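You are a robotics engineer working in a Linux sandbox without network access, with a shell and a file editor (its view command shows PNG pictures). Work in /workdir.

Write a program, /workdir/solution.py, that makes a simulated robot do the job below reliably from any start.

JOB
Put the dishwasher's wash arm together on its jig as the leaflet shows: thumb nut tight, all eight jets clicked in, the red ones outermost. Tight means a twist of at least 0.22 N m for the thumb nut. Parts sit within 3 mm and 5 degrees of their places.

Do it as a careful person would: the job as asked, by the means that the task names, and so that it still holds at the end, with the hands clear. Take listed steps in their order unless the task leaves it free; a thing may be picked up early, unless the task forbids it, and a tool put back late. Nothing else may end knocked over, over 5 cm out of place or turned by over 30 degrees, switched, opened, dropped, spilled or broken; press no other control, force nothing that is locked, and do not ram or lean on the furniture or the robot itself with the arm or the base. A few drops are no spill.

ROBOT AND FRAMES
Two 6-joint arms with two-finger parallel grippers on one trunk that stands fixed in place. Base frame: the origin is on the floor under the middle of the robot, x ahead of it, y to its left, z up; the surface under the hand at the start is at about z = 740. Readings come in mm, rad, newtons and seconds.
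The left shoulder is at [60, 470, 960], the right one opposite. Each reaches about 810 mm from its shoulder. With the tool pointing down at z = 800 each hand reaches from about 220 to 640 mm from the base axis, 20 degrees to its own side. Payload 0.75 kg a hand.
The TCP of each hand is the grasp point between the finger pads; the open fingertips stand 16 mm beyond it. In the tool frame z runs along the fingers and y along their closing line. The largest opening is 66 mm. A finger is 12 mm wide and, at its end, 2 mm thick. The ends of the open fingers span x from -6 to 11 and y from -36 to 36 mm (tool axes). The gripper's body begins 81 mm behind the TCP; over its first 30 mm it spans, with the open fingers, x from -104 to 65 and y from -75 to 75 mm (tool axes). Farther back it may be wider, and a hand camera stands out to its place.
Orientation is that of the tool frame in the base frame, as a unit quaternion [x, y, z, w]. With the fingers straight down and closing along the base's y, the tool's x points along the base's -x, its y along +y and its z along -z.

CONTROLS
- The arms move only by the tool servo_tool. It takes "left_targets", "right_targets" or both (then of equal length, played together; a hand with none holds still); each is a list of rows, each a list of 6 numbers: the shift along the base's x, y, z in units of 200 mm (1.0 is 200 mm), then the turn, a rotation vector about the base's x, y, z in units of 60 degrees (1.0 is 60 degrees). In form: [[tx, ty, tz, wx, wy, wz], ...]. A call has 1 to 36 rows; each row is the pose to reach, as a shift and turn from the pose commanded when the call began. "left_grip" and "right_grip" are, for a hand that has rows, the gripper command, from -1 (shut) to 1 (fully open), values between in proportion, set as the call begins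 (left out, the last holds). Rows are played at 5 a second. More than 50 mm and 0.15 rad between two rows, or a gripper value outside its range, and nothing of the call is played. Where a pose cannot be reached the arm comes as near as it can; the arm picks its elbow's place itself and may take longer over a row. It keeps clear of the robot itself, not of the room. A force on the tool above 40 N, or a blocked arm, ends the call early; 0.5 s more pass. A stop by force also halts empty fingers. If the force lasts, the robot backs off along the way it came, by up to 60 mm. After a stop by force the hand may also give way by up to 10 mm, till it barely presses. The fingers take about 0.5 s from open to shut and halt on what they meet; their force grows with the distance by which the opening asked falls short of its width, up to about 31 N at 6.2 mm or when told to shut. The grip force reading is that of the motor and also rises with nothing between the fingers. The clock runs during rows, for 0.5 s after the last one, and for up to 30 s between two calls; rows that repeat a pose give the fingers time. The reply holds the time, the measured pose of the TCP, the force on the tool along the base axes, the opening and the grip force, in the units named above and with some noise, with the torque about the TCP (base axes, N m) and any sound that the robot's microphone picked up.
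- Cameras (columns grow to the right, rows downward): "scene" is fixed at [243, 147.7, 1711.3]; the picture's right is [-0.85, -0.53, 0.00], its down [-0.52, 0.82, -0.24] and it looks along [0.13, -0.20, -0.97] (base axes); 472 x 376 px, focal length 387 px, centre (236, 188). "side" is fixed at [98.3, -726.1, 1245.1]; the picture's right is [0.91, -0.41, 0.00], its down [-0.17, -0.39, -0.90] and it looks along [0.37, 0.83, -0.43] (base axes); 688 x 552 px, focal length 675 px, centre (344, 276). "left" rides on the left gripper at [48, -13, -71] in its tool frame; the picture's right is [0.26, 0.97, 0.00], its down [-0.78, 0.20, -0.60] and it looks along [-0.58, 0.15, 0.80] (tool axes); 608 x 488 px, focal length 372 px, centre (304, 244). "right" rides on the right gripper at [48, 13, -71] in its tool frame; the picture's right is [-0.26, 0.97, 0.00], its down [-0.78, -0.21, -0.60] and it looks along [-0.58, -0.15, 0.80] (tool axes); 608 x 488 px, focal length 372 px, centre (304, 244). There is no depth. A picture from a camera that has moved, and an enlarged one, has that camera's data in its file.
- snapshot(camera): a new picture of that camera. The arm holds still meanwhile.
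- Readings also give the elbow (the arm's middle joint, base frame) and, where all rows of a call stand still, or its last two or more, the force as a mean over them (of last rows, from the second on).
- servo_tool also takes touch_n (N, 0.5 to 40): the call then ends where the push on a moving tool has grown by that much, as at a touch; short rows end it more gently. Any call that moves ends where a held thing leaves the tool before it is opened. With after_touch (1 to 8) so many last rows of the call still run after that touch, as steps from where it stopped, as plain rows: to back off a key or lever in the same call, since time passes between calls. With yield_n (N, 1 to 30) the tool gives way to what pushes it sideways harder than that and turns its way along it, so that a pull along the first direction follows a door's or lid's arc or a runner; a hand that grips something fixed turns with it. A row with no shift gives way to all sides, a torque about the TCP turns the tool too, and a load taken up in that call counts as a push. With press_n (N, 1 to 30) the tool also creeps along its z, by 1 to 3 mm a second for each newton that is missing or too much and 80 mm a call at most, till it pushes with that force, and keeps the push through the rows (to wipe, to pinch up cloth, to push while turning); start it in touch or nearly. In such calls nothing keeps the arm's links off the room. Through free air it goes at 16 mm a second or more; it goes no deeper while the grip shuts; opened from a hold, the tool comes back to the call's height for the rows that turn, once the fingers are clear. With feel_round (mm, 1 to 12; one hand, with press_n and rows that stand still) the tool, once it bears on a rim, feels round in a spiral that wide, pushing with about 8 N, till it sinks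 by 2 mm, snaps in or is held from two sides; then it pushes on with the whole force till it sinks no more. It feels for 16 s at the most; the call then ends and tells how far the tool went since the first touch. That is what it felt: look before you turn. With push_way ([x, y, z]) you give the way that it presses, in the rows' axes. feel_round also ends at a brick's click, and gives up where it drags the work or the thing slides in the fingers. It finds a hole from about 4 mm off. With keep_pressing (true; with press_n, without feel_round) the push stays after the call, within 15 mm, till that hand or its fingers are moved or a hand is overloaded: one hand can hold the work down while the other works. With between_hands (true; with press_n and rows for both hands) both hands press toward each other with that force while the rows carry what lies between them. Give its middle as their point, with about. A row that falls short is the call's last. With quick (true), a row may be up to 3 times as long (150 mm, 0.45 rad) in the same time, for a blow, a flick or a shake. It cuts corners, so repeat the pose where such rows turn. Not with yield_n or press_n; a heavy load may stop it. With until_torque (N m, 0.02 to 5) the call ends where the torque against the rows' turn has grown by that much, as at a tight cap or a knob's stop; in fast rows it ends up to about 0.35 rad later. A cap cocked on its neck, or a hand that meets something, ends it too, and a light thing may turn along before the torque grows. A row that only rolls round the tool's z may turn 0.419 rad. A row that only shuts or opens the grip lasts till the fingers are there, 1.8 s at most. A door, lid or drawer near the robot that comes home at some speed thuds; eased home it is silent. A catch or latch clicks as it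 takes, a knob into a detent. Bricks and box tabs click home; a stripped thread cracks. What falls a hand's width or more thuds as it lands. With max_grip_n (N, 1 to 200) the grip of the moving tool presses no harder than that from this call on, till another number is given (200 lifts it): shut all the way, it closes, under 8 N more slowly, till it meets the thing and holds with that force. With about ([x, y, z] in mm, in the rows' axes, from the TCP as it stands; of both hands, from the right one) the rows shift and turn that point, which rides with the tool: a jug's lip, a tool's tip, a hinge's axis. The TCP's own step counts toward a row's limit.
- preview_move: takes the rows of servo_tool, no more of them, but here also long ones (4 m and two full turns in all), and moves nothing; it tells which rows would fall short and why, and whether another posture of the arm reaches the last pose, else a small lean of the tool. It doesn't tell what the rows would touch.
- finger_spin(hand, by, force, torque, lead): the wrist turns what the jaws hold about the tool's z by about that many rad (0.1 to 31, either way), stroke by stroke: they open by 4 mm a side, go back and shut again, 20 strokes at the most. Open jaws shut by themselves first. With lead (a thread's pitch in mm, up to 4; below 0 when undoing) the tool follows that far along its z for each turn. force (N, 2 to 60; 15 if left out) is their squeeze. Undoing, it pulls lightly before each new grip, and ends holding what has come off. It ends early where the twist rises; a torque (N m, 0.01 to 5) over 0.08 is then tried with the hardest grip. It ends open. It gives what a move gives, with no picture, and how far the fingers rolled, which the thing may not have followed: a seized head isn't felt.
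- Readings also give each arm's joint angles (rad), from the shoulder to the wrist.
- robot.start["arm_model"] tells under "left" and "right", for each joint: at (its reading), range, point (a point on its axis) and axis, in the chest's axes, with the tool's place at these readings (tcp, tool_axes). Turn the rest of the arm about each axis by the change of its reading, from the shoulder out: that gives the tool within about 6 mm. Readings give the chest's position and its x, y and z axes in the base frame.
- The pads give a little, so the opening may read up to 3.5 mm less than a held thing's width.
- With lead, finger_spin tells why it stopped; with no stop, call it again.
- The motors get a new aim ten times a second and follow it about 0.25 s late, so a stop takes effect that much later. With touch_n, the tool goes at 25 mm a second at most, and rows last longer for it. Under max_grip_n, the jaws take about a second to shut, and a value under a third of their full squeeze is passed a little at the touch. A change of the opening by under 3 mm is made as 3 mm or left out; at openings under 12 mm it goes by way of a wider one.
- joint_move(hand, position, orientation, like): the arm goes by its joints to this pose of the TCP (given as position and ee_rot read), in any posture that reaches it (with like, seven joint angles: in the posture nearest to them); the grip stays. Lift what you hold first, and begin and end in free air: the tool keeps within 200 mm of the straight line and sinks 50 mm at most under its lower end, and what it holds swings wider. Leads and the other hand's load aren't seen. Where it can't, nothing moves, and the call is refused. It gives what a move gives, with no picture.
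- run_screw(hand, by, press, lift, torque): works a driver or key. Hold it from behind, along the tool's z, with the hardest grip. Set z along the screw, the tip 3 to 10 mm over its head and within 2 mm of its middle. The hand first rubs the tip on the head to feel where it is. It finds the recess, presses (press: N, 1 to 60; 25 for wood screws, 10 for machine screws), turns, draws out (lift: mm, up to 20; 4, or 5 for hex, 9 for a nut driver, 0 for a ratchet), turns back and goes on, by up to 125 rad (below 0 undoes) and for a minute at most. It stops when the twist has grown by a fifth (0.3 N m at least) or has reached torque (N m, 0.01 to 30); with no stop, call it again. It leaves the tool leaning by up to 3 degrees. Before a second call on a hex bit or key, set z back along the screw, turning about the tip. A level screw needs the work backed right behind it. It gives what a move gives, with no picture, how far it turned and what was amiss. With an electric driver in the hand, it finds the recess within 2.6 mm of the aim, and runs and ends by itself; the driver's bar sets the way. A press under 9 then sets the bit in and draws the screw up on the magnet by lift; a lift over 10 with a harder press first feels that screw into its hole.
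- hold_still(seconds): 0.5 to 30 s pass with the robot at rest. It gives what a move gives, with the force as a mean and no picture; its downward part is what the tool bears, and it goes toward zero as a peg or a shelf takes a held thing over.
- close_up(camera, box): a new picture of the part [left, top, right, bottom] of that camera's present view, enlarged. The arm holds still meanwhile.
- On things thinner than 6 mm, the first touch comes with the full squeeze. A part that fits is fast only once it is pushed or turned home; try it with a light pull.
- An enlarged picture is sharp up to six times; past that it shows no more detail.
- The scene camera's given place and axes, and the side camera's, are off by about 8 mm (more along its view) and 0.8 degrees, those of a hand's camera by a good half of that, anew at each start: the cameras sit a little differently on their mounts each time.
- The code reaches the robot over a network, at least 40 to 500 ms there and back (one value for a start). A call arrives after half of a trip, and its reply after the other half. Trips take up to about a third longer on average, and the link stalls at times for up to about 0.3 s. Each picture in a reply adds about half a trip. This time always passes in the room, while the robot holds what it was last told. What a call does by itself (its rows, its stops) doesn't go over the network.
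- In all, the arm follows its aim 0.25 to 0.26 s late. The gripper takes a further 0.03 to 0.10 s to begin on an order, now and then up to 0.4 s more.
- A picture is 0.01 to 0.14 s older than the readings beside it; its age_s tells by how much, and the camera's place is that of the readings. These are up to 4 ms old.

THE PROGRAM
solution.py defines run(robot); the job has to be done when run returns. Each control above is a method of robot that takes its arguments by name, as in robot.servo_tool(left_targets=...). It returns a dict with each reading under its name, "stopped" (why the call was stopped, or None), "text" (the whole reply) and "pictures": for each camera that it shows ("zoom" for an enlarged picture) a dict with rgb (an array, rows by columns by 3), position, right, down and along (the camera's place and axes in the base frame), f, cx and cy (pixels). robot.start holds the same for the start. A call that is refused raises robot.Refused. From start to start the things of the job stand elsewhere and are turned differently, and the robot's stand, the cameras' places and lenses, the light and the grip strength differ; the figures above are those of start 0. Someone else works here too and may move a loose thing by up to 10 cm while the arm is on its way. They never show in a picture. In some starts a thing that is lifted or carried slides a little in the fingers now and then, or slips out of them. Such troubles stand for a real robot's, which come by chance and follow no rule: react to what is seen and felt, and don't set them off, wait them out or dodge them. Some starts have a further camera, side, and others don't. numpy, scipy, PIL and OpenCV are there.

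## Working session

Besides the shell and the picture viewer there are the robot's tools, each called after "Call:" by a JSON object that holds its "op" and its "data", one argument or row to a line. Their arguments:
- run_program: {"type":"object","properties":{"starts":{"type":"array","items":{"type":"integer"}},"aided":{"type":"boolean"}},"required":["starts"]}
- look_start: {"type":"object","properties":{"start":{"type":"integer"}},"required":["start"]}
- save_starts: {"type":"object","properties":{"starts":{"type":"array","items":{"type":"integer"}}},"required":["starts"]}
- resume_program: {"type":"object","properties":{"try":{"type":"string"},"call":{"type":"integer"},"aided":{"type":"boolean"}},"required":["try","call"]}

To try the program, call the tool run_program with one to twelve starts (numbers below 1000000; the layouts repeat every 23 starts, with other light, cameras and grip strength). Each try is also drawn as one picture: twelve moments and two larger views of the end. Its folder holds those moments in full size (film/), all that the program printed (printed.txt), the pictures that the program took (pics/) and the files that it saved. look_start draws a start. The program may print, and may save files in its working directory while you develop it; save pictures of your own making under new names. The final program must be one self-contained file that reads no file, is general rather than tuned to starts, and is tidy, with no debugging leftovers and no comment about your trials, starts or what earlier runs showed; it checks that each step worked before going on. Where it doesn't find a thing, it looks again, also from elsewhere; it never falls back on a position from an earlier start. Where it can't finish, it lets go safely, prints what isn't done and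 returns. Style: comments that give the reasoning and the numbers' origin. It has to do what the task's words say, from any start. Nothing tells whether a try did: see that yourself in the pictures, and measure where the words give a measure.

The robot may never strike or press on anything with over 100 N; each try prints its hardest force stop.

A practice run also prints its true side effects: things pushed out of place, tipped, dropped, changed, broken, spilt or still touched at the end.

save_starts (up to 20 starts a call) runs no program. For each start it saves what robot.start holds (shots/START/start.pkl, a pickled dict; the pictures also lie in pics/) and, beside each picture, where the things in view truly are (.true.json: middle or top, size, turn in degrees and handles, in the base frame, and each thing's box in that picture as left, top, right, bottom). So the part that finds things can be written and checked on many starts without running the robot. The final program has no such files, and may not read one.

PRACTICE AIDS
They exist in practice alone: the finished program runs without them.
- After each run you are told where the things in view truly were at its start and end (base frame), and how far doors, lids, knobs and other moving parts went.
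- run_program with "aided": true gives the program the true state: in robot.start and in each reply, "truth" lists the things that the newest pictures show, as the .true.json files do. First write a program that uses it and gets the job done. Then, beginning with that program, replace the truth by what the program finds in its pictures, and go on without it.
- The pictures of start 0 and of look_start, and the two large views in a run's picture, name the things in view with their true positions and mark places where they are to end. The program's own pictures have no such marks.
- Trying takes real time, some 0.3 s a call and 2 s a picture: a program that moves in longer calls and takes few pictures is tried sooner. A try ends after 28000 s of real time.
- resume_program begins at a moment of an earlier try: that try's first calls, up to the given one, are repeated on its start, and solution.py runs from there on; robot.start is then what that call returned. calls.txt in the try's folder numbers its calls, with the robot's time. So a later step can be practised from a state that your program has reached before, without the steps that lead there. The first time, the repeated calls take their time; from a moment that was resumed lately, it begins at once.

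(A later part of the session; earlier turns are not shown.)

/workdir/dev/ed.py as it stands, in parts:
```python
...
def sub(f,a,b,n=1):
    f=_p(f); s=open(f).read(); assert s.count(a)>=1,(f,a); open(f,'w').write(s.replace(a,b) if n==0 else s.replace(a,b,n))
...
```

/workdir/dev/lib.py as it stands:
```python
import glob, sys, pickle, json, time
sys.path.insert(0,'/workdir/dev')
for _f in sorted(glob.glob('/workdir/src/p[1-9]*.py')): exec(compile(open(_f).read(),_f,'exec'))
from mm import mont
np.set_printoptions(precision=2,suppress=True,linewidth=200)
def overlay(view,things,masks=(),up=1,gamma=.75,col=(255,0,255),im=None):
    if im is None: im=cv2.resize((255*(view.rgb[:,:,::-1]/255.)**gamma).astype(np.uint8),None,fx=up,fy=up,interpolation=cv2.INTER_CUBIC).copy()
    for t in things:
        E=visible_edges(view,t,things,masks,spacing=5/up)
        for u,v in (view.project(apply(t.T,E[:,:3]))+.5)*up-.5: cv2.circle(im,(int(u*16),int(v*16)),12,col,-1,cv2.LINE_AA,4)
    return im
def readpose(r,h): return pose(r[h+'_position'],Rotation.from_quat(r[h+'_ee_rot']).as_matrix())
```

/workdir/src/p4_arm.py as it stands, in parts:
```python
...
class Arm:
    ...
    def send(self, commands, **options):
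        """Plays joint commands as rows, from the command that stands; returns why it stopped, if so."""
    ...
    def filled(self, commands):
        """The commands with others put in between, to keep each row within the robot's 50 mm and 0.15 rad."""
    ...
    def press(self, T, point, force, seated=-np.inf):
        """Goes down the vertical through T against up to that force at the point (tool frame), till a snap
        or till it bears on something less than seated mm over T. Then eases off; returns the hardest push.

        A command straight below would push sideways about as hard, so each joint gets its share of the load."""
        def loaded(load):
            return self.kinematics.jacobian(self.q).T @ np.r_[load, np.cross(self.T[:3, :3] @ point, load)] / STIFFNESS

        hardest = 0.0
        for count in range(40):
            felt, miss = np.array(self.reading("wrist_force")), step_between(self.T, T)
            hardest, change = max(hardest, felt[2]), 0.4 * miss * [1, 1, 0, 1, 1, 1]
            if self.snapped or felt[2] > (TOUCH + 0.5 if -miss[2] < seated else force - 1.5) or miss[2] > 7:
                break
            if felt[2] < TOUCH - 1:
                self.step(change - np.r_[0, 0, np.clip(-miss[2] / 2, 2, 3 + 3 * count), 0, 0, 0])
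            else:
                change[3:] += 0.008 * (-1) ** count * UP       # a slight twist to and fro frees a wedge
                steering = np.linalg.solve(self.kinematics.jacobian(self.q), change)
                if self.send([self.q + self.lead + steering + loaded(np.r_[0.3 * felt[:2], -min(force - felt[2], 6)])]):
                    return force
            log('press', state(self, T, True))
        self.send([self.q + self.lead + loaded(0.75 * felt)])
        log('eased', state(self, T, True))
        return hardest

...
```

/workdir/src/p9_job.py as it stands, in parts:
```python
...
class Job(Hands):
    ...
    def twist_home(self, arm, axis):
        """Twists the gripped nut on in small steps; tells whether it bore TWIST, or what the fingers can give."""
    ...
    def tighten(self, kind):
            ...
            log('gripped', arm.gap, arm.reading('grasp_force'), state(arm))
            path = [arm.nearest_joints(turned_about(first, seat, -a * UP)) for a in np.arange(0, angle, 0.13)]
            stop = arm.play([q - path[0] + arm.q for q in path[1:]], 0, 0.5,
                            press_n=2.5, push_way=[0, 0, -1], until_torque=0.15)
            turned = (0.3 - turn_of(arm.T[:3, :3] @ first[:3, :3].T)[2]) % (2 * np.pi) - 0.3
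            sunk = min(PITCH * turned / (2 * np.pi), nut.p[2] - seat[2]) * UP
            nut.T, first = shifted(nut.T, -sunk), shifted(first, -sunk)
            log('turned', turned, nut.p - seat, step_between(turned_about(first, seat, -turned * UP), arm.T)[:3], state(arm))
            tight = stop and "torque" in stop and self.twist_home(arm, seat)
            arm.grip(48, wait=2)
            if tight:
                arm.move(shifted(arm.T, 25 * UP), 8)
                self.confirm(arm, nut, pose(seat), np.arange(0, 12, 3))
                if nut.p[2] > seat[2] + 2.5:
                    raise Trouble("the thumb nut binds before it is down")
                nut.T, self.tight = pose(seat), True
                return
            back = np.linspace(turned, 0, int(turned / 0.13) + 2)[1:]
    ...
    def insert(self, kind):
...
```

```bash
cd /workdir; cat src/p3_vision.py src/p5_survey.py; cat dev/devhook.py dev/build.py dev/full.py dev/e24.py
```

```text
# ---------------------------------------------------------------- seeing: fitting shapes to edges

class View:
    """A picture with its camera, whose pose T has the columns right, down, along."""

    def __init__(self, picture, T=None):
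        self.rgb, self.f = picture["rgb"], picture["f"]
        self.centre = np.array([picture["cx"], picture["cy"]]) - 0.5
        self.size = np.array(self.rgb.shape[1::-1])
        axes = np.column_stack([picture[k] for k in ("right", "down", "along")])
        self.given = pose(picture["position"], Rotation.from_matrix(axes).as_matrix())
        self.T = self.given if T is None else T
        # The root of the brightness makes edges in shade count about as much as those in glare.
        self.image = cv2.GaussianBlur(16 * np.sqrt(self.rgb.astype(np.float32) + 8), (0, 0), 0.8)

    def project(self, points):
        v = apply(inverse(self.T), points)
        return v[..., :2] / np.maximum(v[..., 2:], 1.0) * self.f + self.centre

    def shows(self, points, border=4):
        uv = self.project(points)
        return ((uv > border) & (uv < self.size - 1 - border)).all(-1) & ((points - self.T[:3, 3]) @ self.T[:3, 2] > 10)

    def on_level(self, uv, z):
        rays = (uv - self.centre) / self.f @ self.T[:3, :2].T + self.T[:3, 2]
        return self.T[:3, 3] + rays * (z - self.T[2, 3]) / rays[..., 2:]

    def pixels(self, image, uv):
        uv = uv.astype(np.float32)
        return cv2.remap(image, uv[..., 0], uv[..., 1], cv2.INTER_LINEAR, borderMode=cv2.BORDER_REPLICATE)


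def hidden(eye, points, things, grow=-0.3):
    """Which points lie behind one of the things, these taken as grow mm larger."""
    out = np.zeros(len(points), bool)
    rays = points - eye
    for thing in things:
        centre, radius = thing.ball()
        along = np.clip(rays @ (centre - eye) / (rays * rays).sum(1), 0, 1)
        near = np.flatnonzero(~out & (np.linalg.norm(eye + along[:, None] * rays - centre, axis=1) < radius + 2))
        if not len(near):
            continue
        start, way = apply(inverse(thing.T), eye), rays[near] @ thing.T[:3, :3]
        if thing.shape.bore:
            *ends, r = thing.shape.bore
            walled = np.max([np.hypot(*(start + way * (z - start[2]) / way[:, 2:]).T[:2]) for z in ends], axis=0) > r - grow
            near, way = near[walled], way[walled]
        for P in thing.shape.solids:
            rate = way @ P[:, :3].T + 1e-12
            t = -(P[:, :3] @ start + P[:, 3] - grow) / rate
            out[near] |= np.where(rate < 0, t, 0).max(1).clip(0) < np.where(rate > 0, t, 1).min(1).clip(None, 1)
    return out


def visible_edges(view, thing, others, masks=(), spacing=4.0):
    """The thing's edge samples (own frame) that the view shows, about spacing px apart.

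    masks are things of less sure outline (the own hand); they hide a little more."""
    eye = view.T[:3, 3]
    E = thing.shape.samples(apply(inverse(thing.T), eye))
    E = E[view.shows(apply(thing.T, E[:, :3]))]
    if not len(E):
        return E
    points = apply(thing.T, E[:, :3])
    per_mm = np.linalg.norm(view.project(points + E[:, 3:6] @ thing.T[:3, :3].T) - view.project(points), axis=1)
    keep = E[:, 6] % np.maximum(1, np.round(spacing / (per_mm + 1e-6))) == 0
    E, points = E[keep], points[keep]
    return E[~(hidden(eye, points, [thing] + [t for t in others if t is not thing]) | hidden(eye, points, masks, 0.8))]


def edge_geometry(view, thing, E):
    """Pixels and picture normals of edge samples, their points, and px along the normal per mm."""
    points = apply(thing.T, E[:, :3])
    uv = view.project(points)
    tangent = view.project(points + 0.05 * E[:, 3:6] @ thing.T[:3, :3].T) - uv
    normal = tangent[:, ::-1] * [-1, 1] / (np.linalg.norm(tangent, axis=1)[:, None] + 1e-12)
    depth = (points - view.T[:3, 3]) @ view.T[:3, 2]
    slope = np.column_stack([normal * view.f, -((uv - view.centre) * normal).sum(1)]) / depth[:, None]
    return uv, normal, points, slope @ view.T[:3, :3].T


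def nearest_edge(view, uv, normal, spread):
    """Offset (px) along each normal to the likeliest edge of the picture, and trust in it (0 to 1)."""
    d = np.arange(-2.5 * spread - 1.5, 2.5 * spread + 1.6, 0.5)
    line = uv[:, None] + d[:, None] * normal[:, None]
    sideways = 1.5 * normal[:, None, ::-1] * [-1, 1]
    left, middle, right = (view.pixels(view.image, line + k * sideways) for k in (-1, 0, 1))
    profile = (left + middle + right) / 3
    across = np.linalg.norm(profile[:, 2:] - profile[:, :-2], axis=2)
    # An edge that runs another way than the model's changes sideways, too, and counts less.
    strength = (across - 0.5 * np.linalg.norm(right - left, axis=2)[:, 1:-1] / 3)[:, 1:-1]
    d = d[2:-2]
    peak = (across[:, 1:-1] >= across[:, 2:]) & (across[:, 1:-1] > across[:, :-2])
    score = peak * np.clip(strength - 2, 0, 30) * np.exp(-0.5 * (d / spread) ** 2)
    row, best = np.arange(len(uv)), score.argmax(1)
    a, b, c = (across[row, best + k] for k in range(3))
    offset = d[best] + np.clip(0.25 * (a - c) / np.minimum(a - 2 * b + c, -1e-6), -0.5, 0.5)
    return offset, np.clip((strength[row, best] - 2.5) / 8, 0, 1) * (score.max(1) > 0)


EDGE_NOISE = 0.8       # px; twice the scatter, since neighbouring samples share their errors
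FINE = (3, 2, 1.4, 1.2)
WIDE = (8, 7, 6, 5, 4) + FINE


def fit(sights, free, spreads=FINE, others=(), masks=()):
    """Moves cameras and things till the things' edges lie on the pictures' edges.

    sights maps each view to the things in it; others and masks only hide. free maps a thing, or a
    tuple of views from one camera, to its 6 x k matrix of likely errors: the columns are steps (see
    nudged) of one standard deviation. Returns each thing's support (the share of its visible samples
    that lie on an edge, and their number) and the covariances."""
    slots, size = {}, 0
    for key, basis in free.items():
        slots[key], size = slice(size, size + basis.shape[1]), size + basis.shape[1]
    movers = {key: key if isinstance(key, tuple) else (key,) for key in free}
    first = {key: movers[key][0].T for key in free}
    x, H = np.zeros(size), np.eye(size)
    for count, spread in enumerate(spreads):
        if count == 0 or spread == FINE[1]:
            pairs = [(v, t, visible_edges(v, t, [*things, *others], masks)) for v, things in sights.items() for t in things]
            pairs = [pair for pair in pairs if len(pair[2])]
        H, g, tally = np.eye(size), -x, {t: np.zeros(2) for things in sights.values() for t in things}
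        for view, thing, E in pairs:
            uv, normal, points, slope = edge_geometry(view, thing, E)
            offset, trust = nearest_edge(view, uv, normal, spread)
            tally[thing] += [((np.abs(offset) < 1.3) * np.minimum(1, 3 * trust)).sum(), len(E)]
            weight = trust / (1 + (offset / (0.8 * spread)) ** 2) ** 2 / max(EDGE_NOISE, 0.5 * spread) ** 2
            J = np.zeros((len(E), size))
            for key, basis in free.items():
                sign = 1 if key is thing else -1 if view in movers[key] else 0
                if sign:
                    lever = points - movers[key][0].T[:3, 3]
                    J[:, slots[key]] = sign * np.hstack([slope, np.cross(lever, slope)]) @ basis
            H += J.T @ (J * weight[:, None])
            g = g + J.T @ (weight * offset)
        if size:
            x = x + np.linalg.solve(H, g)
        for key, basis in free.items():
            for mover in movers[key]:
                mover.T = nudged(first[key], basis @ x[slots[key]])
    covariance = np.linalg.inv(H)
    return ({t: (n[0] / max(n[1], 1), int(n[1])) for t, n in tally.items()},
            {key: basis @ covariance[slots[key], slots[key]] @ basis.T for key, basis in free.items()})


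def loose(shift, spin=0.0, tilt=0.0, rise=0.0):
    """Likely errors of a thing on a level surface (mm and rad), for fit."""
    return np.diag([shift, shift, rise, tilt, tilt, spin])


def direction_field(image, shrink, blur):
    """Edge directions as (cos 2a, sin 2a), near 1 long on any clear edge, shrunk and blurred."""
    gx, gy = (cv2.Sobel(image, cv2.CV_32F, *k, scale=0.125) for k in ((1, 0), (0, 1)))
    xx, yy, xy = (gx * gx).sum(2), (gy * gy).sum(2), (gx * gy).sum(2)
    field = np.dstack([xx - yy, 2 * xy]) / (xx + yy + 40)[..., None]
    return cv2.GaussianBlur(cv2.resize(field, None, fx=1 / shrink, fy=1 / shrink, interpolation=cv2.INTER_AREA),
                            (0, 0), blur)


def doubled(normal):
    """Directions as in direction_field."""
    return np.column_stack([normal[:, 0] ** 2 - normal[:, 1] ** 2, 2 * normal[:, 0] * normal[:, 1]])


def direction_template(uv, normal, shape, weight=1.0):
    template = np.zeros((*shape, 2), np.float32)
    at = np.round(uv).astype(int)
    ok = ((at >= 0) & (at < shape[::-1])).all(1)
    np.add.at(template, (at[ok, 1], at[ok, 0]), weight * doubled(normal[ok]))
    return template


def shift_scores(view, thing, shifts):
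    """How well the thing's edges agree with the picture's for each of many shifts of the camera (own axes)."""
    _, normal, points, _ = edge_geometry(view, thing, visible_edges(view, thing, [], spacing=10))
    local = apply(inverse(view.T), points) - shifts[:, None]
    field = view.pixels(direction_field(view.image, 1, 2.5), local[..., :2] / local[..., 2:] * view.f + view.centre)
    return (field * doubled(normal)).sum(2).mean(1)


def rough_camera_poses(view, things, masks, reach, count=3):
    """Camera poses, turned by up to reach (rad) and moved along the view, under which the edges agree best."""
    parts = [edge_geometry(view, t, E) for t in things for E in [visible_edges(view, t, things, masks)] if len(E)]
    if not parts:
        return []
    uv, normal, points = (np.vstack([part[k] for part in parts]) for k in range(3))
    depth = np.median((points - view.T[:3, 3]) @ view.T[:3, 2])
    field, pad = direction_field(view.image, 4, 0.8), int(reach * view.f / 4) + 2
    padded = cv2.copyMakeBorder(field, pad, pad, pad, pad, cv2.BORDER_CONSTANT)
    found = []
    for spin in np.arange(-int(reach / 0.025), int(reach / 0.025) + 1) * 0.025:
        Q = turn(spin * UP)[:2, :2]
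        for scale in (0.94, 0.97, 1, 1.03, 1.06):
            at = (scale * (uv - view.centre) @ Q.T + view.centre + 0.5) / 4 - 0.5
            score = cv2.matchTemplate(padded, direction_template(at, normal @ Q.T, field.shape[:2]), cv2.TM_CCORR)
            _, best, _, place = cv2.minMaxLoc(score)
            found.append((best, spin, scale, (np.array(place) - pad) * 4 / view.f))
    return [view.T @ pose([0, 0, depth * (1 - 1 / scale)], turn([0, 0, -spin]) @ turn([dv, -du, 0]))
            for _, spin, scale, (du, dv) in sorted(found, key=lambda f: -f[0])[:count]]


# ---------------------------------------------------------------- finding the things

TABLE = 741.0          # the mat's level in the map; the calibration takes up any difference
AREA = ((190, 790), (-400, 540))       # x and y of the bench as far as either arm could work on it
SCENE_DOUBT = np.diag([8, 8, 15, 0.014, 0.014, 0.014])         # the scene camera's stated errors, mm and rad


def mosaic(robot, camera, area, mm_per_px=0.7):
    """One sharp picture of an area of the bench, put together from enlargements of a fixed camera."""
    whole = View(robot.start["pictures"][camera])
    (x0, x1), (y0, y1) = area
    grid = np.array([[x, y, TABLE + z] for x in np.linspace(x0, x1, 25) for y in np.linspace(y0, y1, 25) for z in (0, 60)])
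    uv = whole.project(grid[whole.shows(grid, 0)]) + 0.5
    zoom = float(np.clip(np.linalg.norm(grid.mean(0) - whole.T[:3, 3]) / whole.f / mm_per_px, 1, 6))
    low, high, tile = uv.min(0), uv.max(0), whole.size / zoom
    size = np.ceil((high - low) * zoom).astype(int)
    centre = (whole.centre + 0.5 - low) * zoom
    total, weight = np.zeros((*size[::-1], 3), np.float32), np.zeros(size[::-1], np.float32)
    # Tiles overlap a little and fade into each other, so that their seams make no edges.
    fade = np.outer(*(np.minimum(np.minimum(np.arange(n), np.arange(n)[::-1]), 12) for n in whole.size[::-1]))
    counts = np.maximum(1, np.ceil((high - low) / tile / 0.95)).astype(int)
    for i, j in np.ndindex(*counts):
        middle = low + (np.array([i, j]) + 0.5) * (high - low) / counts
        if not (np.abs(uv - middle) < tile / 2).all(1).any():
            continue
        corner = np.clip(middle - tile / 2, 0, whole.size - tile)
        part = robot.close_up(camera=camera, box=np.r_[corner, corner + tile].tolist())["pictures"]["zoom"]
        k = zoom * whole.f / part["f"]
        M = np.column_stack([k * np.eye(2), centre - 0.5 - k * (np.array([part["cx"], part["cy"]]) - 0.5)])
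        share = cv2.warpAffine(fade.astype(np.float32), M, tuple(size))
        total += share[..., None] * cv2.warpAffine(part["rgb"], M, tuple(size), flags=cv2.INTER_CUBIC,
                                                    borderMode=cv2.BORDER_REPLICATE)
        weight += share
    rgb = (total / np.maximum(weight, 1e-6)[..., None]).round().astype(np.uint8)
    return View({**robot.start["pictures"][camera], "rgb": rgb, "f": zoom * whole.f, "cx": centre[0], "cy": centre[1]})


def colour_mask(view, kind):
    """Where the picture has this kind's colour. Ratios bear up under any light; 12 quiets dark grain."""
    r, g, b = np.moveaxis(cv2.GaussianBlur(view.rgb.astype(np.float32), (0, 0), 1.0) + 12, 2, 0)
    if kind == "blue jet":
        return (b > 1.28 * g) & (b > 1.5 * r)
    if kind in ("red jet", "tray"):
        return (r > 1.75 * g) & (r > 1.75 * b)
    if kind == "thumb nut":                # brass, which glare turns pale
        return (r > 1.3 * b) & (g > 1.3 * b) & (r > 0.93 * g)
    if kind == "mat":
        return (g > 1.12 * r) & (g > b)
    return np.maximum(np.maximum(r, g), b) < 1.45 * np.minimum(np.minimum(r, g), b)


def silhouette(view, things, box=None):
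    """Which pixels (of the box left, top, right, bottom) the things cover."""
    left, top, right, bottom = (0, 0, *view.size) if box is None else box
    out = np.zeros((bottom - top, right - left), np.uint8)
    for thing in things:
        for corners in thing.shape.hulls:
            uv = np.clip(view.project(apply(thing.T, corners)) - [left, top], -4000, 4000)
            cv2.fillConvexPoly(out, cv2.convexHull(np.round(16 * uv).astype(np.int32)), 1, shift=4)
    return out > 0


def colour_share(view, thing, mask, others=()):
    """How much of what the view shows of the thing has the mask's colour, and how many pixels that is."""
    uv = view.project(apply(thing.T, thing.shape.corners))
    box = np.r_[np.clip(uv.min(0), 0, view.size - 2), np.clip(uv.max(0) + 1, 1, view.size)].astype(int)
    box[2:] = np.maximum(box[2:], box[:2] + 1)
    shown = silhouette(view, [thing], box) & ~silhouette(view, others, box)
    return mask[box[1]:box[3], box[0]:box[2]][shown].sum() / max(shown.sum(), 1), int(shown.sum())


def level_grid(area, level):
    """Points a mm apart over an area at a height above the bench; x runs along the rows."""
    x, y = np.meshgrid(np.arange(*area[0], 1.0), np.arange(*area[1], 1.0))
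    return np.dstack([x, y, np.full_like(x, TABLE + level)])


def find_patch(view, kind, area, level):
    """The mat or the tray: the rectangle round the largest patch of its colour, or None."""
    points = level_grid(area, level)
    mask = view.pixels(colour_mask(view, kind).astype(np.uint8), view.project(points)) * view.shows(points)
    mask = cv2.morphologyEx(mask, cv2.MORPH_CLOSE, np.ones((5, 5)))
    mask = cv2.morphologyEx(mask, cv2.MORPH_OPEN, np.ones((25, 25)))        # drops what is as small as a jet
    outlines = cv2.findContours(mask, cv2.RETR_EXTERNAL, cv2.CHAIN_APPROX_SIMPLE)[0]
    if not outlines:
        return None
    largest = max(outlines, key=cv2.contourArea)
    middle, (length, width), yaw = cv2.minAreaRect(np.vstack(outlines) if kind == "mat" else largest)
    return Thing(kind, pose(np.r_[points[0, 0, :2] + middle, TABLE], turn((yaw + 90 * (width > length)) * DEG * UP)))


def find_mat(view):
    """The mat. Its known size also corrects the camera, which may be 40 mm off along its view."""
    results = []
    for shift in range(-42, 43, 14):
        view.T = view.given @ pose(shift * UP)
        mat = find_patch(view, "mat", AREA, 0)
        if mat:
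            support = fit({view: [mat]}, {mat: loose(20, 0.03), (view,): SCENE_DOUBT}, (4, 3) + FINE)[0][mat][0]
            results.append((support - abs(shift) / 1000, view.T, mat))
    if not results:
        raise Trouble("the mat isn't in sight")
    _, view.T, mat = max(results, key=lambda r: r[0])
    return mat


def outline_matches(view, kind, area, level, yaws, count):
    """Poses on the bench at which the edges that this kind has at that level best match the picture."""
    points = level_grid(area, level)
    field = direction_field(view.pixels(view.image, view.project(points)), 2, 0.8)
    field *= view.shows(points[::2, ::2])[:field.shape[0], :field.shape[1], None]
    E = SHAPES[kind].edges
    E = E[(np.abs(E[:, 2] - level) < 2.5) & (np.abs(E[:, 5]) < 0.1)]
    best, turns = np.full(field.shape[:2], -1, np.float32), np.zeros(field.shape[:2])
    for yaw in yaws:
        R = turn(yaw * UP)
        at = (E[:, :3] @ R.T)[:, :2] / 2
        half = np.ceil(np.abs(at).max(0)).astype(int)
        template = direction_template(at + half, np.cross(UP, E[:, 3:6] @ R.T), 2 * half[::-1] + 1, 1 / len(E))
        padded = cv2.copyMakeBorder(field, half[1], half[1], half[0], half[0], cv2.BORDER_CONSTANT)
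        score = cv2.matchTemplate(padded, template, cv2.TM_CCORR)
        turns[score > best], best = yaw, np.maximum(score, best)
    found = []
    for _ in range(count):
        u, v = cv2.minMaxLoc(best)[3]
        found.append(pose(points[2 * v, 2 * u] + [0.5, 0.5, -level], turn(turns[v, u] * UP)))
        cv2.circle(best, (u, v), 4, -1, -1)
    return found


# For each kind: the level of its plainest edges, and the turns (degrees) to try.
SEARCHES = {"jig": (6, np.arange(0, 180, 2)), "drainer": (16, np.arange(0, 180, 3)),
            "wash arm": (BAR, np.arange(0, 180, 1.5)), "thumb nut": (18, [0]), "bush": (FLANGE, [0]),
            "thrust ring": (RING_HEIGHT, [0])}
ROUND, JETS = ("bush", "thrust ring", "thumb nut"), {"blue jet": 6, "red jet": 2}


def level_under(point, things):
    """Height of what a small thing would rest on there: the jig's plate, the drainer or the bench."""
    for thing in things:
        height = {"jig": 6, "drainer": 16}.get(thing.kind)
        if height and thing.distance(np.r_[point[:2], TABLE + 3]) < 2:
            return TABLE + height
    return TABLE


def find_thing(view, kind, area, known, masks=()):
    """The likeliest thing of this kind that isn't one of the known ones, or None."""
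    level, yaws = SEARCHES[kind]
    mask, brightness = colour_mask(view, kind), view.rgb.mean(2)
    # Ring and bush have no hue; the one is darker than the bench as a whole, the other lighter.
    mask &= {"thrust ring": brightness < np.median(brightness), "bush": brightness > np.median(brightness)}.get(kind, True)
    best, best_score = None, 0.5
    for T in outline_matches(view, kind, area, level, np.array(yaws) * DEG, 12 if kind in ROUND else 3):
        if kind in ROUND:
            floor = level_under(T[:3, 3], known)
            T[:3, 3] = view.on_level(view.project(T[:3, 3] + level * UP), floor + level) - level * UP
        thing = Thing(kind, T)
        if hidden(view.T[:3, 3], np.array([thing.p + (level + 1) * UP]), known)[0]:
            continue                       # these edges belong to a known thing, or to one up on the spindle
        score, count = fit({view: [thing]}, {thing: loose(4, 0.03)}, (4, 3) + FINE, known, masks)[0][thing]
        if kind in ROUND:
            score *= min(1, colour_share(view, thing, mask, masks)[0] / 0.6)
        if count > 15 and score > best_score:
            best, best_score = thing, score
    return best


def lying(kind, point, yaw):
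    return Thing(kind, pose(point, axes_along(heading(yaw))))


def jet_freedom(jet, shift=2.0):
    """Likely errors of a jet that lies or stands on something; it may also rest aslant on an edge."""
    basis = np.zeros((6, 5))
    basis[:3, :3], basis[3:, 3:] = np.diag([shift, shift, 0.5]), jet.T[:3, :2] * [0.2, 0.05]
    return basis


def find_jets(view, kind, area, known, masks=()):
    """All jets of this colour but the known ones, the thickest patch of colour first."""
    mask = colour_mask(view, kind)
    same = [t for t in known if t.kind == kind or (kind, t.kind) == ("red jet", "tray")]
    mask &= ~cv2.dilate(silhouette(view, same).astype(np.uint8), np.ones((7, 7))).astype(bool)
    mask = cv2.morphologyEx(mask.astype(np.uint8), cv2.MORPH_CLOSE, np.ones((3, 3)))
    # Glare and the nozzle leave holes in the colour.
    cv2.drawContours(mask, cv2.findContours(mask, cv2.RETR_EXTERNAL, cv2.CHAIN_APPROX_SIMPLE)[0], -1, 1, cv2.FILLED)
    found = []
    for _ in range(40):
        _, radius, _, peak = cv2.minMaxLoc(cv2.distanceTransform(mask, cv2.DIST_L2, 5))
        if radius < 4:
            break
        floor = level_under(view.on_level(peak, TABLE + 13.5), known)
        centre = view.on_level(peak, floor + JET_RADIUS)
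        px_per_mm = view.f / max((centre - view.T[:3, 3]) @ view.T[:3, 2], 1)
        jet = None
        if 4 < radius / px_per_mm < 11.5 and all(low < c < high for c, (low, high) in zip(centre, area)):
            guesses = [lying(kind, centre + shift * heading(yaw), yaw)
                       for yaw in np.arange(24) * np.pi / 12 for shift in (-3, 0, 3, 6)]
            for way, height in ((UP, -JET_END), (-UP, JET_TIP), (UP, -JET_SHOULDER)):
                guesses.append(Thing(kind, pose(view.on_level(peak, floor + height), axes_along(way))))
            jet = best_jet(view, guesses, mask > 0, known + found, masks)
        if jet:
            found.append(jet)
            mask[cv2.dilate(silhouette(view, [jet]).astype(np.uint8), np.ones((5, 5))) > 0] = 0
        cv2.circle(mask, peak, int(radius) + 2, 0, -1)
    return found


def best_jet(view, guesses, mask, others, masks):
    """Refines the guesses that cover the most colour and the least else; returns the best, or None."""
    # The colour fades a pixel short of the outline, and what lies behind other things counts neither way.
    worth = cv2.dilate(mask.astype(np.uint8), np.ones((3, 3))) - np.float32(0.45)
    near = np.argwhere(cv2.dilate(silhouette(view, guesses).astype(np.uint8), np.ones((9, 9))) & (worth < 0))
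    points = view.on_level(near[:, ::-1], np.median([jet.p[2] for jet in guesses]) + 3)
    worth[tuple(near[hidden(view.T[:3, 3], points, [*others, *masks])].T)] = 0

    def cover(jet):
        return np.prod(colour_share(view, jet, worth))

    best, best_score, tried = None, 0.0, []
    for jet in sorted(guesses, key=cover, reverse=True):
        if len(tried) < 3 and all(angle_between(jet.axis, axis) > 0.9 for axis in tried):
            tried.append(jet.axis)
            support = fit({view: [jet]}, {jet: jet_freedom(jet)}, FINE, others, masks)[0][jet][0]
            score = cover(jet) * (1 + support)
            if score > best_score and support > 0.45 and colour_share(view, jet, worth)[0] > 0.2:
                best, best_score = jet, score
    return best


import pickle, time, os, traceback
np.set_printoptions(precision=2,suppress=True,linewidth=200)
def dump(name,obj): pickle.dump(obj,open(name+'.pkl','wb'))
def vdict(v): return dict(rgb=v.rgb,f=v.f,cx=v.centre[0]+.5,cy=v.centre[1]+.5,position=v.given[:3,3],right=v.given[:3,0],down=v.given[:3,1],along=v.given[:3,2],T=v.T)
_n=[0]; _t0=time.time()
def log(*a,view=None,things=(),masks=()):
    tag=''
    if view is not None:
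        _n[0]+=1; tag='#%03d'%_n[0]; os.makedirs('o',exist_ok=True)
        im=(255*(view.rgb[:,:,::-1]/255.)**.7).astype(np.uint8).copy()
        for ts,ms,col in((things,masks,(255,0,255)),(masks[:1],(),(0,255,255))):
            for t in ts:
                E=visible_edges(view,t,things,ms,spacing=6)
                for u,v in view.project(apply(t.T,E[:,:3])): cv2.circle(im,(int(u*16),int(v*16)),10,col,-1,cv2.LINE_AA,4)
        cv2.putText(im,tag+' '+str(a[0]),(4,16),0,.6,(0,255,0),1); cv2.imwrite('o/%03d.jpg'%_n[0],im,[1,92])
    with open('log.txt','a') as f: print('%4.0f'%(time.time()-_t0),tag,*[('%.2f'%x if isinstance(x,float) else [round(float(y),2) for y in x] if isinstance(x,list) and x and isinstance(x[0],float) else x) for x in a],file=f)
def desc(p):
    if not p: return 'NONE'
    f=lambda s:'%.1f l%d g%d'%(s.cost,angle_between(s.tool[:3,2],-UP)/DEG,s.gap-p.hold.width)
    return '%s %s %s[%.1f: %s > %s]'%(p.thing.kind,p.thing.p.round(),p.arm.hand[0],p.cost,f(p.pick),f(p.place))
class Proxy:
    """counts calls, records them for analysis"""
    def __init__(s,r,start=None,n=0): s.r=r; s.start=start or r.start; s.Refused=r.Refused; s.n=n; s.clock=0
    def __getattr__(s,k):
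        if k.startswith('__') or k=='r': raise AttributeError(k)
        f=getattr(s.r,k)
        def g(**kw):
            s.n+=1; _P[0]=s; rep=f(**kw); s.clock=rep.get('clock',s.clock)
            t=[l for l in rep['text'].splitlines() if not l.startswith(('clock','left_','right_','chest')) and 'joints allow' not in l and 'stops so far' not in l]
            if t and k not in('snapshot','close_up'): log('   TEXT',k,' | '.join(t)[:300])
            return rep
        return g
    def __getstate__(s): return dict(start={k:v for k,v in s.start.items()},n=s.n,clock=s.clock)
    def __setstate__(s,d): s.__dict__.update(d)
_P=[None]
def _plain(o,memo):
    if id(o) in memo: return memo[id(o)]
    if isinstance(o,Shape): return ('@shape',[k for k,v in SHAPES.items() if v is o][0])
    if type(o).__name__ in('Proxy','Thing','Bench','Arm','Hands','Job','Kinematics','Calibration','Plan','Hold','Stand'):
        d={}; memo[id(o)]=r=['@obj',type(o).__name__,d]
        d.update({k:_plain(v,memo) for k,v in o.__dict__.items() if k not in('r','Refused')}); return r
    if isinstance(o,list): return [_plain(v,memo) for v in o]
    if isinstance(o,dict): return {k:_plain(v,memo) for k,v in o.items() if k!='pictures' or 'arm_model' in o}
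    return o
def _back(o,memo,robot):
    if isinstance(o,tuple) and o and isinstance(o[0],str) and o[0]=='@shape': return SHAPES[o[1]]
    if isinstance(o,list) and o and isinstance(o[0],str) and o[0]=='@obj':
        if id(o) not in memo:
            x=memo[id(o)]=object.__new__(globals()[o[1]]); x.__dict__.update({k:_back(v,memo,robot) for k,v in o[2].items()})
            if o[1]=='Proxy': x.r=robot; x.Refused=robot.Refused; _P[0]=x
        return memo[id(o)]
    if isinstance(o,list): return [_back(v,memo,robot) for v in o]
    if isinstance(o,dict): return {k:_back(v,memo,robot) for k,v in o.items()}
    return o
def checkpoint(name,*objs):
    n=_P[0].n; dump('cp%d'%n,_plain(list(objs),{})); log('CHECKPOINT',name,'call',n,'clock',_P[0].clock)
def restore(robot,path):
    o=_back(pickle.load(open(path,'rb')),{},robot); H=o[0]
    for k in('failures','doubted'): H.bench.__dict__.setdefault(k,[])
    for a in H.arms:
        for k,v in dict(calibrated=True,snapped=False,hold=None).items(): a.__dict__.setdefault(k,v)
    return o
def state(arm,goal=None,tool=False):
    T=arm.T@arm.in_hand if arm.held and not tool else arm.T
    with open('forces.txt','a') as f: print(arm.hand[0],*np.r_[arm.q,arm.lead,arm.reading('wrist_force'),arm.reading('moment')].round(5),file=f)
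    s='' if goal is None else 'off %s tilt %.1f'%(T[:3,3]-goal[:3,3],angle_between(T[:3,2],goal[:3,2])/DEG)
    return '%s F %s M %s lead %s'%(s,np.array(arm.reading('wrist_force')),np.array(arm.reading('moment')),(arm.lead*1000).round())
import glob,sys
s=''.join(open(f).read() for f in sorted(glob.glob('/workdir/src/p[0-9]*.py')))
if len(sys.argv)>1: s+='\n\n'+open('/workdir/dev/devhook.py').read()+'\n\n'+open(sys.argv[1]).read()
open('/workdir/solution.py','w').write(s.rstrip()+'\n'); compile(s,'s','exec'); print(len(s.splitlines()),'lines')
def run(robot):
    H=Job(Proxy(robot))
    try: H.work()
    except Exception: log('CRASH',traceback.format_exc()); print(traceback.format_exc())
    print('open',[s[0] for s in H.open_steps()],'clock',H.bench.robot.clock)
def run(robot):
    import glob,os
    n=int(open('/workdir/dev/cp.txt').read().split()[1]); r=open('/workdir/dev/cp.txt').read().split()[0]
    H=restore(robot,f'/workdir/runs/{r}/cp{n}.pkl')[0]
    H.work(False,1)
```

```bash
cd /workdir; ls runs | tail -30; cat dev/T dev/S dev/L; grep -n "DONE tighten" -A12 runs/034_start30/log.txt | cut -c1-260; grep -n -i "stop" runs/034_start30/calls.txt | cut -c1-250 | head
```

```text
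030_start8
031_start23
031_start24
031_start25
031_start26
031_start27
031_start28
031_start29
031_start30
031_start31
031_start32
031_start33
031_start34
032_start46
032_start47
032_start49
032_start51
033_start29
034_start25
034_start29
034_start30
034_start46
034_start47
034_start48
034_start49
034_start50
034_start51
034_start52
034_start53
034_start54
#!/bin/bash
# only troubles
for r in "$@"; do for d in /workdir/runs/$r*; do echo "== $d $(grep -c detour $d/log.txt) detours, $(grep -c 'heard: snap' $d/log.txt) snaps"; grep -n -E 'TROUBLE|CRASH|Error|TEXT' $d/log.txt | grep -v 'heard: snap$\|torque grew' | sed 's/:.*\(TEXT servo_tool\|TROUBLE\)//; s/  */ /g; s/hand out of reach, approached as far as the arm can/OOR/; s/(1 is at the shoulder)//; s/click in a/>/; s/; the commanded.*//' | cut -c1-120 | uniq -f1 -c | sed 's/^ *1 //; s/^ *//'; done; done
#!/bin/bash
# short log: only plans and troubles
for r in "$@"; do for d in /workdir/runs/$r*; do echo "== $d"; grep -E 'TROUBLE|CRASH|Error|TEXT|plan|detour|refound|in place|stroke' $d/log.txt | grep -v ' look \| mount \|heard: snap$' | sed 's/  */ /g; s/\[ /[/g; s/ \]/]/g; s/CHECKPOINT //; s/TEXT servo_tool //; s/\. / /g; s/\.\]/]/g' | cut -c1-130; done; done
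#!/bin/bash
# show a log tersely: dev/L run [from [to]]
f=$(ls -d /workdir/runs/$1* | tail -1)/log.txt
grep -v 'joints allow' $f | sed 's/  */ /g; s/\[ /[/g; s/ \]/]/g' | sed -n "${2:-1},${3:-\$}p" | cut -c1-200
379:1078  CHECKPOINT DONE tighten the thumb nut call 500 clock 885.40
380-1079  plan blue jet [409.  -6. 749.] l[2.2: 1.0 l42 g14 > 1.2 l45 g14]
381-1081     TEXT servo_tool stopped in row 1 (left hand): the force on the tool passed its limit at 46 N (the readings are from after the stop); the commanded pose is now the measured one
382-1088 #062 look left unsure 0.007 score 0.77 [ 0.31 -0.38  0.32 -0.04 -0.01  0.  ]
383-1088  locate blue jet 0.81 101 []
384-1091 #063 look left unsure 0.010 score 0.71 [-0.   -0.12  0.13  0.09  0.02 -0.01]
385-1091  close 0.73 135
386-1093     r [  0.52  -0.74 -14.11] [-2.2  2.6  1.4] [  7.  26. -22.   0.  20.   9.] [-1.  1. -1. -1.  1.  1.]
387-1094     r [ 0.99  0.67 -9.67] [-2.3  2.4  1.6] [  9.  26. -20.  -4.  18.  14.] [-1.  1. -1. -1.  1.  1.]
388-1094     r [ 0.28  1.66 -6.71] [-0.5  0.1  1. ] [ 11.  27. -19.  10.  13.  -1.] [ 1.  1. -1. -1. -1.  1.]
389-1095     r [ 0.15  0.45 -1.68] [-1.9  1.6  1.3] [ 11.  27. -20.  13.  12.  -2.] [ 1.  1. -1. -1. -1.  1.]
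390-1096  reach 4 [ 0.22  0.15  0.12  0.07 -0.07 -0.12]
391-1097  gripped 15.60 26.70
```

```bash
cd /workdir; dev/L 034_start30 362 382; sed -n 488,506p runs/034_start30/calls.txt | cut -c1-420
```

```text
1023 r [0.7 -0.08 -2.13] [-3.4 2.6 0.1] [1. 14. -72. -13. 56. 43.] [1. 1. -1. -1. 1. 1.]
1023 reach 3 [0.06 0.09 -0.74 0.13 0.2 0.09]
1025 gripped 33.30 24.10 F [-2.5 0.3 8.] M [0.17 0.21 0.11] lead [-0. 12. -68. -12. 52. 41.]
1035 TEXT servo_tool stopped in row 18 (left hand): the torque grew by the amount asked; the commanded pose is now the measured one
1035 turned 2.33 [0. 0. 0.37] [0.13 -3.89 0.12] F [-7. 3.7 -3.3] M [-0.14 -0.38 0.12] lead [0. 0. 0. 0. 0. 0.]
1042 ramp 0.09 F [-6.3 3.6 -5.6] M [-0.14 -0.36 0.24] lead [1. 3. -4. -2. 4. 11.]
1045 ramp 0.15 F [-7.5 2.7 -5.4] M [-0.15 -0.24 0.26] lead [2. 6. -10. -6. 10. 22.]
1049 ramp 0.25 F [-3.5 1.6 -5.3] M [0. -0.19 0.32] lead [1. 12. -23. -2. 20. 22.]
1052 ramp 0.28 F [-4. 1.2 -4.4] M [-0.09 -0.21 0.37] lead [1. 6. -10. -2. 9. 24.]
1055 ramp 0.24 F [-5. 1.8 -4.8] M [-0.15 -0.3 0.37] lead [1. 6. -10. -2. 9. 27.]
1058 ramp 0.34 F [-5.5 0.5 -5.9] M [-0.07 -0.19 0.42] lead [1. 13. -23. -2. 21. 24.]
1061 ramp 0.28 F [-5.9 2. -5.5] M [-0.09 -0.23 0.38] lead [1. 6. -10. -2. 12. 29.]
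1064 ramp 0.32 F [-5.4 3.5 -4.2] M [-0.04 -0.25 0.42] lead [0. 12. -21. 1. 21. 26.]
1067 ramp 0.31 F [-3.7 -0.4 -4.9] M [-0.05 -0.23 0.4] lead [0. 10. -18. 1. 20. 33.]
1070 ramp 0.34 F [-3.7 0. -4.3] M [-0.05 -0.25 0.44] lead [0. 2. -1. 1. 9. 34.]
1073 ramp 0.35 F [-3.9 0.9 -4.6] M [-0.1 -0.3 0.47] lead [0. -0. 5. 3. 5. 31.]
1078 #061 in place thumb nut 0.83 [-0.55 -0.3 -0.33] 0.97
1078 CHECKPOINT DONE tighten the thumb nut call 500 clock 885.40
1079 plan blue jet [409. -6. 749.] l[2.2: 1.0 l42 g14 > 1.2 l45 g14]
1081 TEXT servo_tool stopped in row 1 (left hand): the force on the tool passed its limit at 46 N (the readings are from after the stop); the commanded pose is now the measured one
1088 #062 look left unsure 0.007 score 0.77 [0.31 -0.38 0.32 -0.04 -0.01 0.]
488 869.5 s servo_tool
489 870.9 s servo_tool
490 872.3 s servo_tool
491 873.7 s servo_tool
492 875.0 s servo_tool
493 876.5 s servo_tool
494 877.8 s servo_tool
495 879.2 s servo_tool
496 880.6 s servo_tool
497 881.9 s servo_tool
498 883.4 s servo_tool
499 885.4 s servo_tool
500 885.6 s snapshot
501 887.1 s servo_tool
502 892.0 s servo_tool
503 894.1 s servo_tool
504 894.4 s snapshot
505 898.2 s servo_tool
506 898.5 s snapshot
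```

```bash
cd /workdir; tail -n 400 runs/034_start30/forces.txt | awk '{print NR, $1,$2,$3,$4,$5,$6,$7}' | sed -n 1,3p; grep -n "stroke" runs/034_start30/log.txt; python - <<'E'
import numpy as np
np.set_printoptions(precision=2,suppress=True,linewidth=200)
L=[l.split() for l in open('runs/034_start30/forces.txt')]
for i,l in enumerate(L):
    v=np.array(l[1:],float)
    if 0.3<v[-1]: print(i,l[0],v[:6],v[12:15])
E
cat runs/034_start30/printed.txt | tail -5
```

```text
1 l -0.62767 0.93762 0.8484 -0.18489 1.10834 -2.686
2 l -0.62504 0.9386 0.85886 -0.18495 1.09833 -2.681
3 l -0.62477 0.93933 0.86671 -0.18497 1.08586 -2.677
279: 767  stroke left 2.36 20.00
110 l [-0.56  1.19  0.5  -0.41  1.4   1.31] [-3.5  1.6 -5.3]
111 l [-0.56  1.21  0.47 -0.41  1.43  1.32] [-4.   1.2 -4.4]
112 l [-0.55  1.22  0.46 -0.41  1.44  1.33] [-5.   1.8 -4.8]
113 l [-0.56  1.22  0.46 -0.41  1.44  1.34] [-5.5  0.5 -5.9]
114 l [-0.55  1.23  0.43 -0.41  1.46  1.35] [-5.9  2.  -5.5]
115 l [-0.55  1.23  0.43 -0.42  1.47  1.36] [-5.4  3.5 -4.2]
116 l [-0.55  1.24  0.41 -0.42  1.48  1.36] [-3.7 -0.4 -4.9]
117 l [-0.55  1.26  0.38 -0.41  1.5   1.38] [-3.7  0.  -4.3]
118 l [-0.55  1.27  0.36 -0.42  1.52  1.39] [-3.9  0.9 -4.6]
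open [] clock 1591.2
```

View /workdir/runs/034_start30/o/061.jpg

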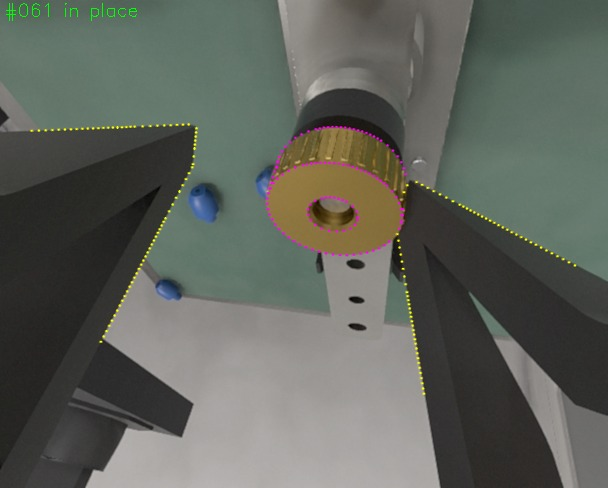

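```bash
cd /workdir; cp -r src src_bak10; grep -h " stroke " runs/03[14]*/log.txt | awk '{print $3,$4,$5}' | sort | uniq -c; cat dev/ed.py; for s in 29 52 54; do echo == $s; grep -n -B8 -A2 "passed its limit" runs/034_start$s/log.txt | sed 's/  */ /g; s/\[ /[/g; s/ \]/]/g' | cut -c1-170; done
```

```text
      3 left 2.36 15.00
      6 left 2.36 20.00
      4 left 4.97 0.00
      2 right 1.31 30.00
      1 right 1.66 20.00
      2 right 1.83 25.00
      1 right 2.01 25.00
      1 right 2.53 10.00
      1 right 2.53 15.00
      1 right 2.71 10.00
      2 right 4.97 0.00
def _p(f): return f if f.startswith('/') else '/workdir/src/'+f+('' if f.endswith('.py') else '.py')
def sub(f,a,b,n=1):
    f=_p(f); s=open(f).read(); assert s.count(a)>=1,(f,a); open(f,'w').write(s.replace(a,b) if n==0 else s.replace(a,b,n))
def between(f,a,b,new):
    f=_p(f); s=open(f).read(); i=s.index(a); j=len(s) if b is None else s.index(b,i); open(f,'w').write(s[:i]+new+s[j:])
== 29
171- 422 press off [1.22 -1.66 11.59] tilt 0.9 F [1.2 0. 12.9] M [0.18 0.19 -0.07] lead [8. -7. 60. -26. -62. 40.]
172- 425 press off [1.18 -1.48 11.39] tilt 1.1 F [2.6 -2.1 14.5] M [0.04 0.02 -0.04] lead [7. 10. 57. -16. -48. 28.]
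173- 429 press off [0.61 -0.35 10.95] tilt 0.8 F [-0.5 -0.1 12.7] M [-0.03 -0.23 0.01] lead [9. 27. 50. -19. -38. 34.]
174- 431 press off [0.03 0.29 10.5] tilt 0.5 F [2. -1.9 16.8] M [0.02 -0.2 -0.08] lead [9. 39. 56. -16. -39. 21.]
175- 434 press off [-0.22 0.58 10.3] tilt 0.3 F [-0.2 -0.4 20.8] M [-0.02 -0.39 0.] lead [9. 53. 58. -16. -38. 26.]
176- 437 press off [-0.1 0.61 10.15] tilt 0.3 F [-0.4 0.7 24.2] M [-0.02 -0.43 -0.07] lead [9. 62. 71. -14. -46. 16.]
177- 439 press off [0.2 0.52 9.43] tilt 0.2 F [7.4 -6.9 29.5] M [0.21 -0.13 -0.08] lead [9. 75. 73. -11. -40. 24.]
178- 441 press off [-0.12 0.41 8.74] tilt 0.3 F [6.4 -4.8 28.3] M [0.13 -0.16 -0.11] lead [9. 81. 78. -11. -47. 15.]
179: 443 TEXT servo_tool stopped in row 1 (left hand): the force on the tool passed its limit at 40 N (the readings are from after the stop); the commanded pose is now th
180- 448 #033 in place wash arm 0.83 [-0.37 0.54 2.27] 1.36
181- 448 CHECKPOINT DONE put the wash arm on call 249 clock 377.70
== 52
142- 405 press off [1.61 0.34 5.35] tilt 0.7 F [4.1 -3.7 11.9] M [0.03 0.06 0.05] lead [3. 7. 58. -18. -50. 25.]
143- 407 press off [1.19 0.56 5.15] tilt 0.7 F [5.1 -3.3 16.6] M [0.03 -0.2 -0.02] lead [2. 23. 53. -15. -42. 14.]
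144- 409 press off [0.13 1.27 4.89] tilt 0.3 F [0.3 -1.1 16.2] M [0.02 -0.23 -0.02] lead [3. 39. 49. -15. -40. 17.]
145- 411 press off [-0.11 1.25 4.21] tilt 0.3 F [4. -2.7 20.] M [0.12 -0.15 -0.09] lead [2. 50. 57. -16. -44. 8.]
146- 413 press off [-0.12 1.31 3.81] tilt 0.3 F [-0.6 1. 22.5] M [0.02 -0.28 0.02] lead [3. 61. 60. -16. -46. 13.]
147- 415 press off [0.26 1.12 3.63] tilt 0.3 F [4.1 -3.7 28.9] M [0.11 -0.26 -0.15] lead [3. 73. 69. -14. -47. 5.]
148- 419 press off [-0.35 1.29 0.14] tilt 0.4 F [4.3 -3.1 32.4] M [0.13 -0.27 -0.09] lead [3. 80. 65. -16. -42. 14.]
149- 421 press off [-0.35 1.29 0.05] tilt 0.4 F [3.2 -1.9 27.6] M [0.08 -0.25 -0.06] lead [3. 82. 67. -17. -48. 5.]
150: 424 TEXT servo_tool stopped in row 1 (left hand): the force on the tool passed its limit at 41 N (the readings are from after the stop); the commanded pose is now th
151- 428 #032 in place wash arm 0.78 [-0.35 0.57 0.26] 1.54
152- 428 CHECKPOINT DONE put the wash arm on call 230 clock 324.20
== 54
627- ~^^^^^^
630- ~~~~~~~~~~~~^^
633-Refused: row 1 steps farther than a row can; nothing moved
634-
635:1564 TEXT servo_tool stopped in row 1 (left hand): the force on the tool passed its limit at 49 N (the readings are from after the stop); the commanded pose is now th
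636-1581 #089 in place blue jet 0.81 [-0.01 36.45 2.1] 0.13
637-1581 #090 in place red jet 0.55 None None
```

```bash
cd /workdir; python - <<'E'
import sys; sys.path.insert(0,'dev')
from ed import *
sub('p4_arm',"""                if self.send([self.q + self.lead + steering + loaded(np.r_[0.3 * felt[:2], -min(force - felt[2], 6)])]):
                    return force""","""                more = min(force - felt[2], 6 if felt[2] < 20 else 4)
                if self.send(self.filled([self.q + self.lead + steering + loaded(np.r_[0.3 * felt[:2], -more])])):
                    return force""")
sub('p4_arm',"self.send([self.q + self.lead + loaded(0.75 * felt)])","self.send(self.filled([self.q + self.lead + loaded(0.75 * felt)]))")
sub('p9_job',"""            tight = stop and "torque" in stop and self.twist_home(arm, seat)
""","""            # Late in a stroke the arm has no room left for the last twist; the next stroke will stop at once.
            tight = stop and "torque" in stop and turned < max(angle - 0.4, angle / 2) and self.twist_home(arm, seat)
""")
E
cat dev/c1.py dev/c6.py dev/rp.py; grep -n "CHECKPOINT" runs/034_start54/log.txt | head -8; dev/T 034_start54
```

```text
exec(open('/workdir/dev/rp.py').read())
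for run,cp,xy in (('034_start46',60,(460,-122)),('031_start23',None,(460,-135)),('034_start52',60,(540,140)),('031_start29',None,(540,130)),('034_start25',60,(478,64)),('034_start48',None,(478,64)),('034_start54',57,(313,272)),('034_start54',780,(313,272)),('031_start31',None,(313,262))):
    H=load(run,cp); b=H.bench
    for t in b.things:
        if t.kind in SHAPES: t.shape=SHAPES[t.kind]
    jet=min(b.all(*JETS),key=lambda t:np.linalg.norm(t.p[:2]-xy)); jig=b.one('jig')
    finished=copy.copy(b); finished.things=([t for t in b.things if t.fitted or t.kind not in HOLDS]+[Thing(k,g) for k in HOLDS for g in H.goals(k)])
    t0=time.time(); e=effort(b,H.arms,jet),effort(finished,H.arms,jet); p=restaging_plan(b,H.arms,jet,H.goals(jet.kind),b)
    print(run,cp,'jet-jig',jet.p-jig.p,'axis',jet.axis,'effort',np.array(e),desc(p),'%.0fs'%(time.time()-t0),'missing',b.missing(),'area',b.area.ravel().round())
exec(open('/workdir/dev/rp.py').read())
H=load('034_start54',57); b=H.bench; jet=min(b.all(*JETS),key=lambda t:np.linalg.norm(t.p[:2]-(313,272))); goals=H.goals(jet.kind); now=jet.moved(jet.T)
sp=free_spots(b,jet); print(np.array(sp)[:,:2].round().tolist(), [round(float(exposure(b,jet,s)),1) for s in sp])
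for h in JET_HOLDS:
    r=[]
    for a in H.arms:
        s=best_stand(b,a,h,jet,[jet.T],30); p=best_stand(b,a,h,jet,[T for x in sp for T in resting_poses(jet,x)],30)
        r.append('%s %.1f>%.1f'%(a.hand[0],s.cost,p.cost))
    print((inverse(h.in_hand)[:3,2]).round(1),inverse(h.in_hand)[:3,1].round(),r)
print([(t.kind,(t.p-jet.p).round()) for t in b.things if np.linalg.norm(t.p-jet.p)<190])
"""replays the saved scene enlargements of a run: view_of(run, first_call) -> mosaic View"""
exec(open('/workdir/dev/lib.py').read())
exec(open('/workdir/dev/devhook.py').read().replace("def log(","def log_("))
import os
class R:
    class Refused(Exception): pass
def pic(path):
    d=json.load(open(path[:-4]+'.json')); d=d.get('camera',d) if isinstance(d.get('camera'),dict) else d
    d=dict(d); d['rgb']=cv2.imread(path)[:,:,::-1].copy(); return d
class Replay:
    def __init__(s,run,start,after=0):
        s.start=start; s.files=[f for f in sorted(glob.glob(f'/workdir/runs/{run}/pics/*_zoom.png'),key=lambda f:int(os.path.basename(f).split('_')[0])) if int(os.path.basename(f).split('_')[0])>after]
    def close_up(s,**k): return {'pictures':{'zoom':pic(s.files.pop(0))}}
def load(run,cp=None):
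    cps=sorted(glob.glob(f'/workdir/runs/{run}/cp*.pkl'),key=lambda f:int(f.split('cp')[-1][:-4]))
    return restore(R(),f'/workdir/runs/{run}/cp{cp}.pkl' if cp else cps[0])[0]
def first_view(run):
    H=load(run); return H,mosaic(Replay(run,H.bench.robot.start),'scene',AREA)
11: 104  CHECKPOINT stock call 57 clock 107.60
12: 108  CHECKPOINT DONE make room call 57 clock 107.60
24: 141  CHECKPOINT bush over call 73 clock 145.20
47: 171  CHECKPOINT DONE put the bush on call 96 clock 170.50
65: 219  CHECKPOINT wash arm over call 118 clock 215.80
92: 277  CHECKPOINT DONE put the wash arm on call 143 clock 244.60
93: 279  CHECKPOINT DONE make room call 143 clock 244.60
107: 336  CHECKPOINT thrust ring over call 162 clock 292.20
== /workdir/runs/034_start54 4 detours, 5 snaps
610 > blue jet row 1 steps farther than a row can; nothing moved CRASH Traceback (most recent call last):
635 stopped in row 1 (left hand): the force on the tool passed its limit at 49 N (the readings are from after the stop)
8 659 > blue jet no blue jet can be taken as it lies 
```

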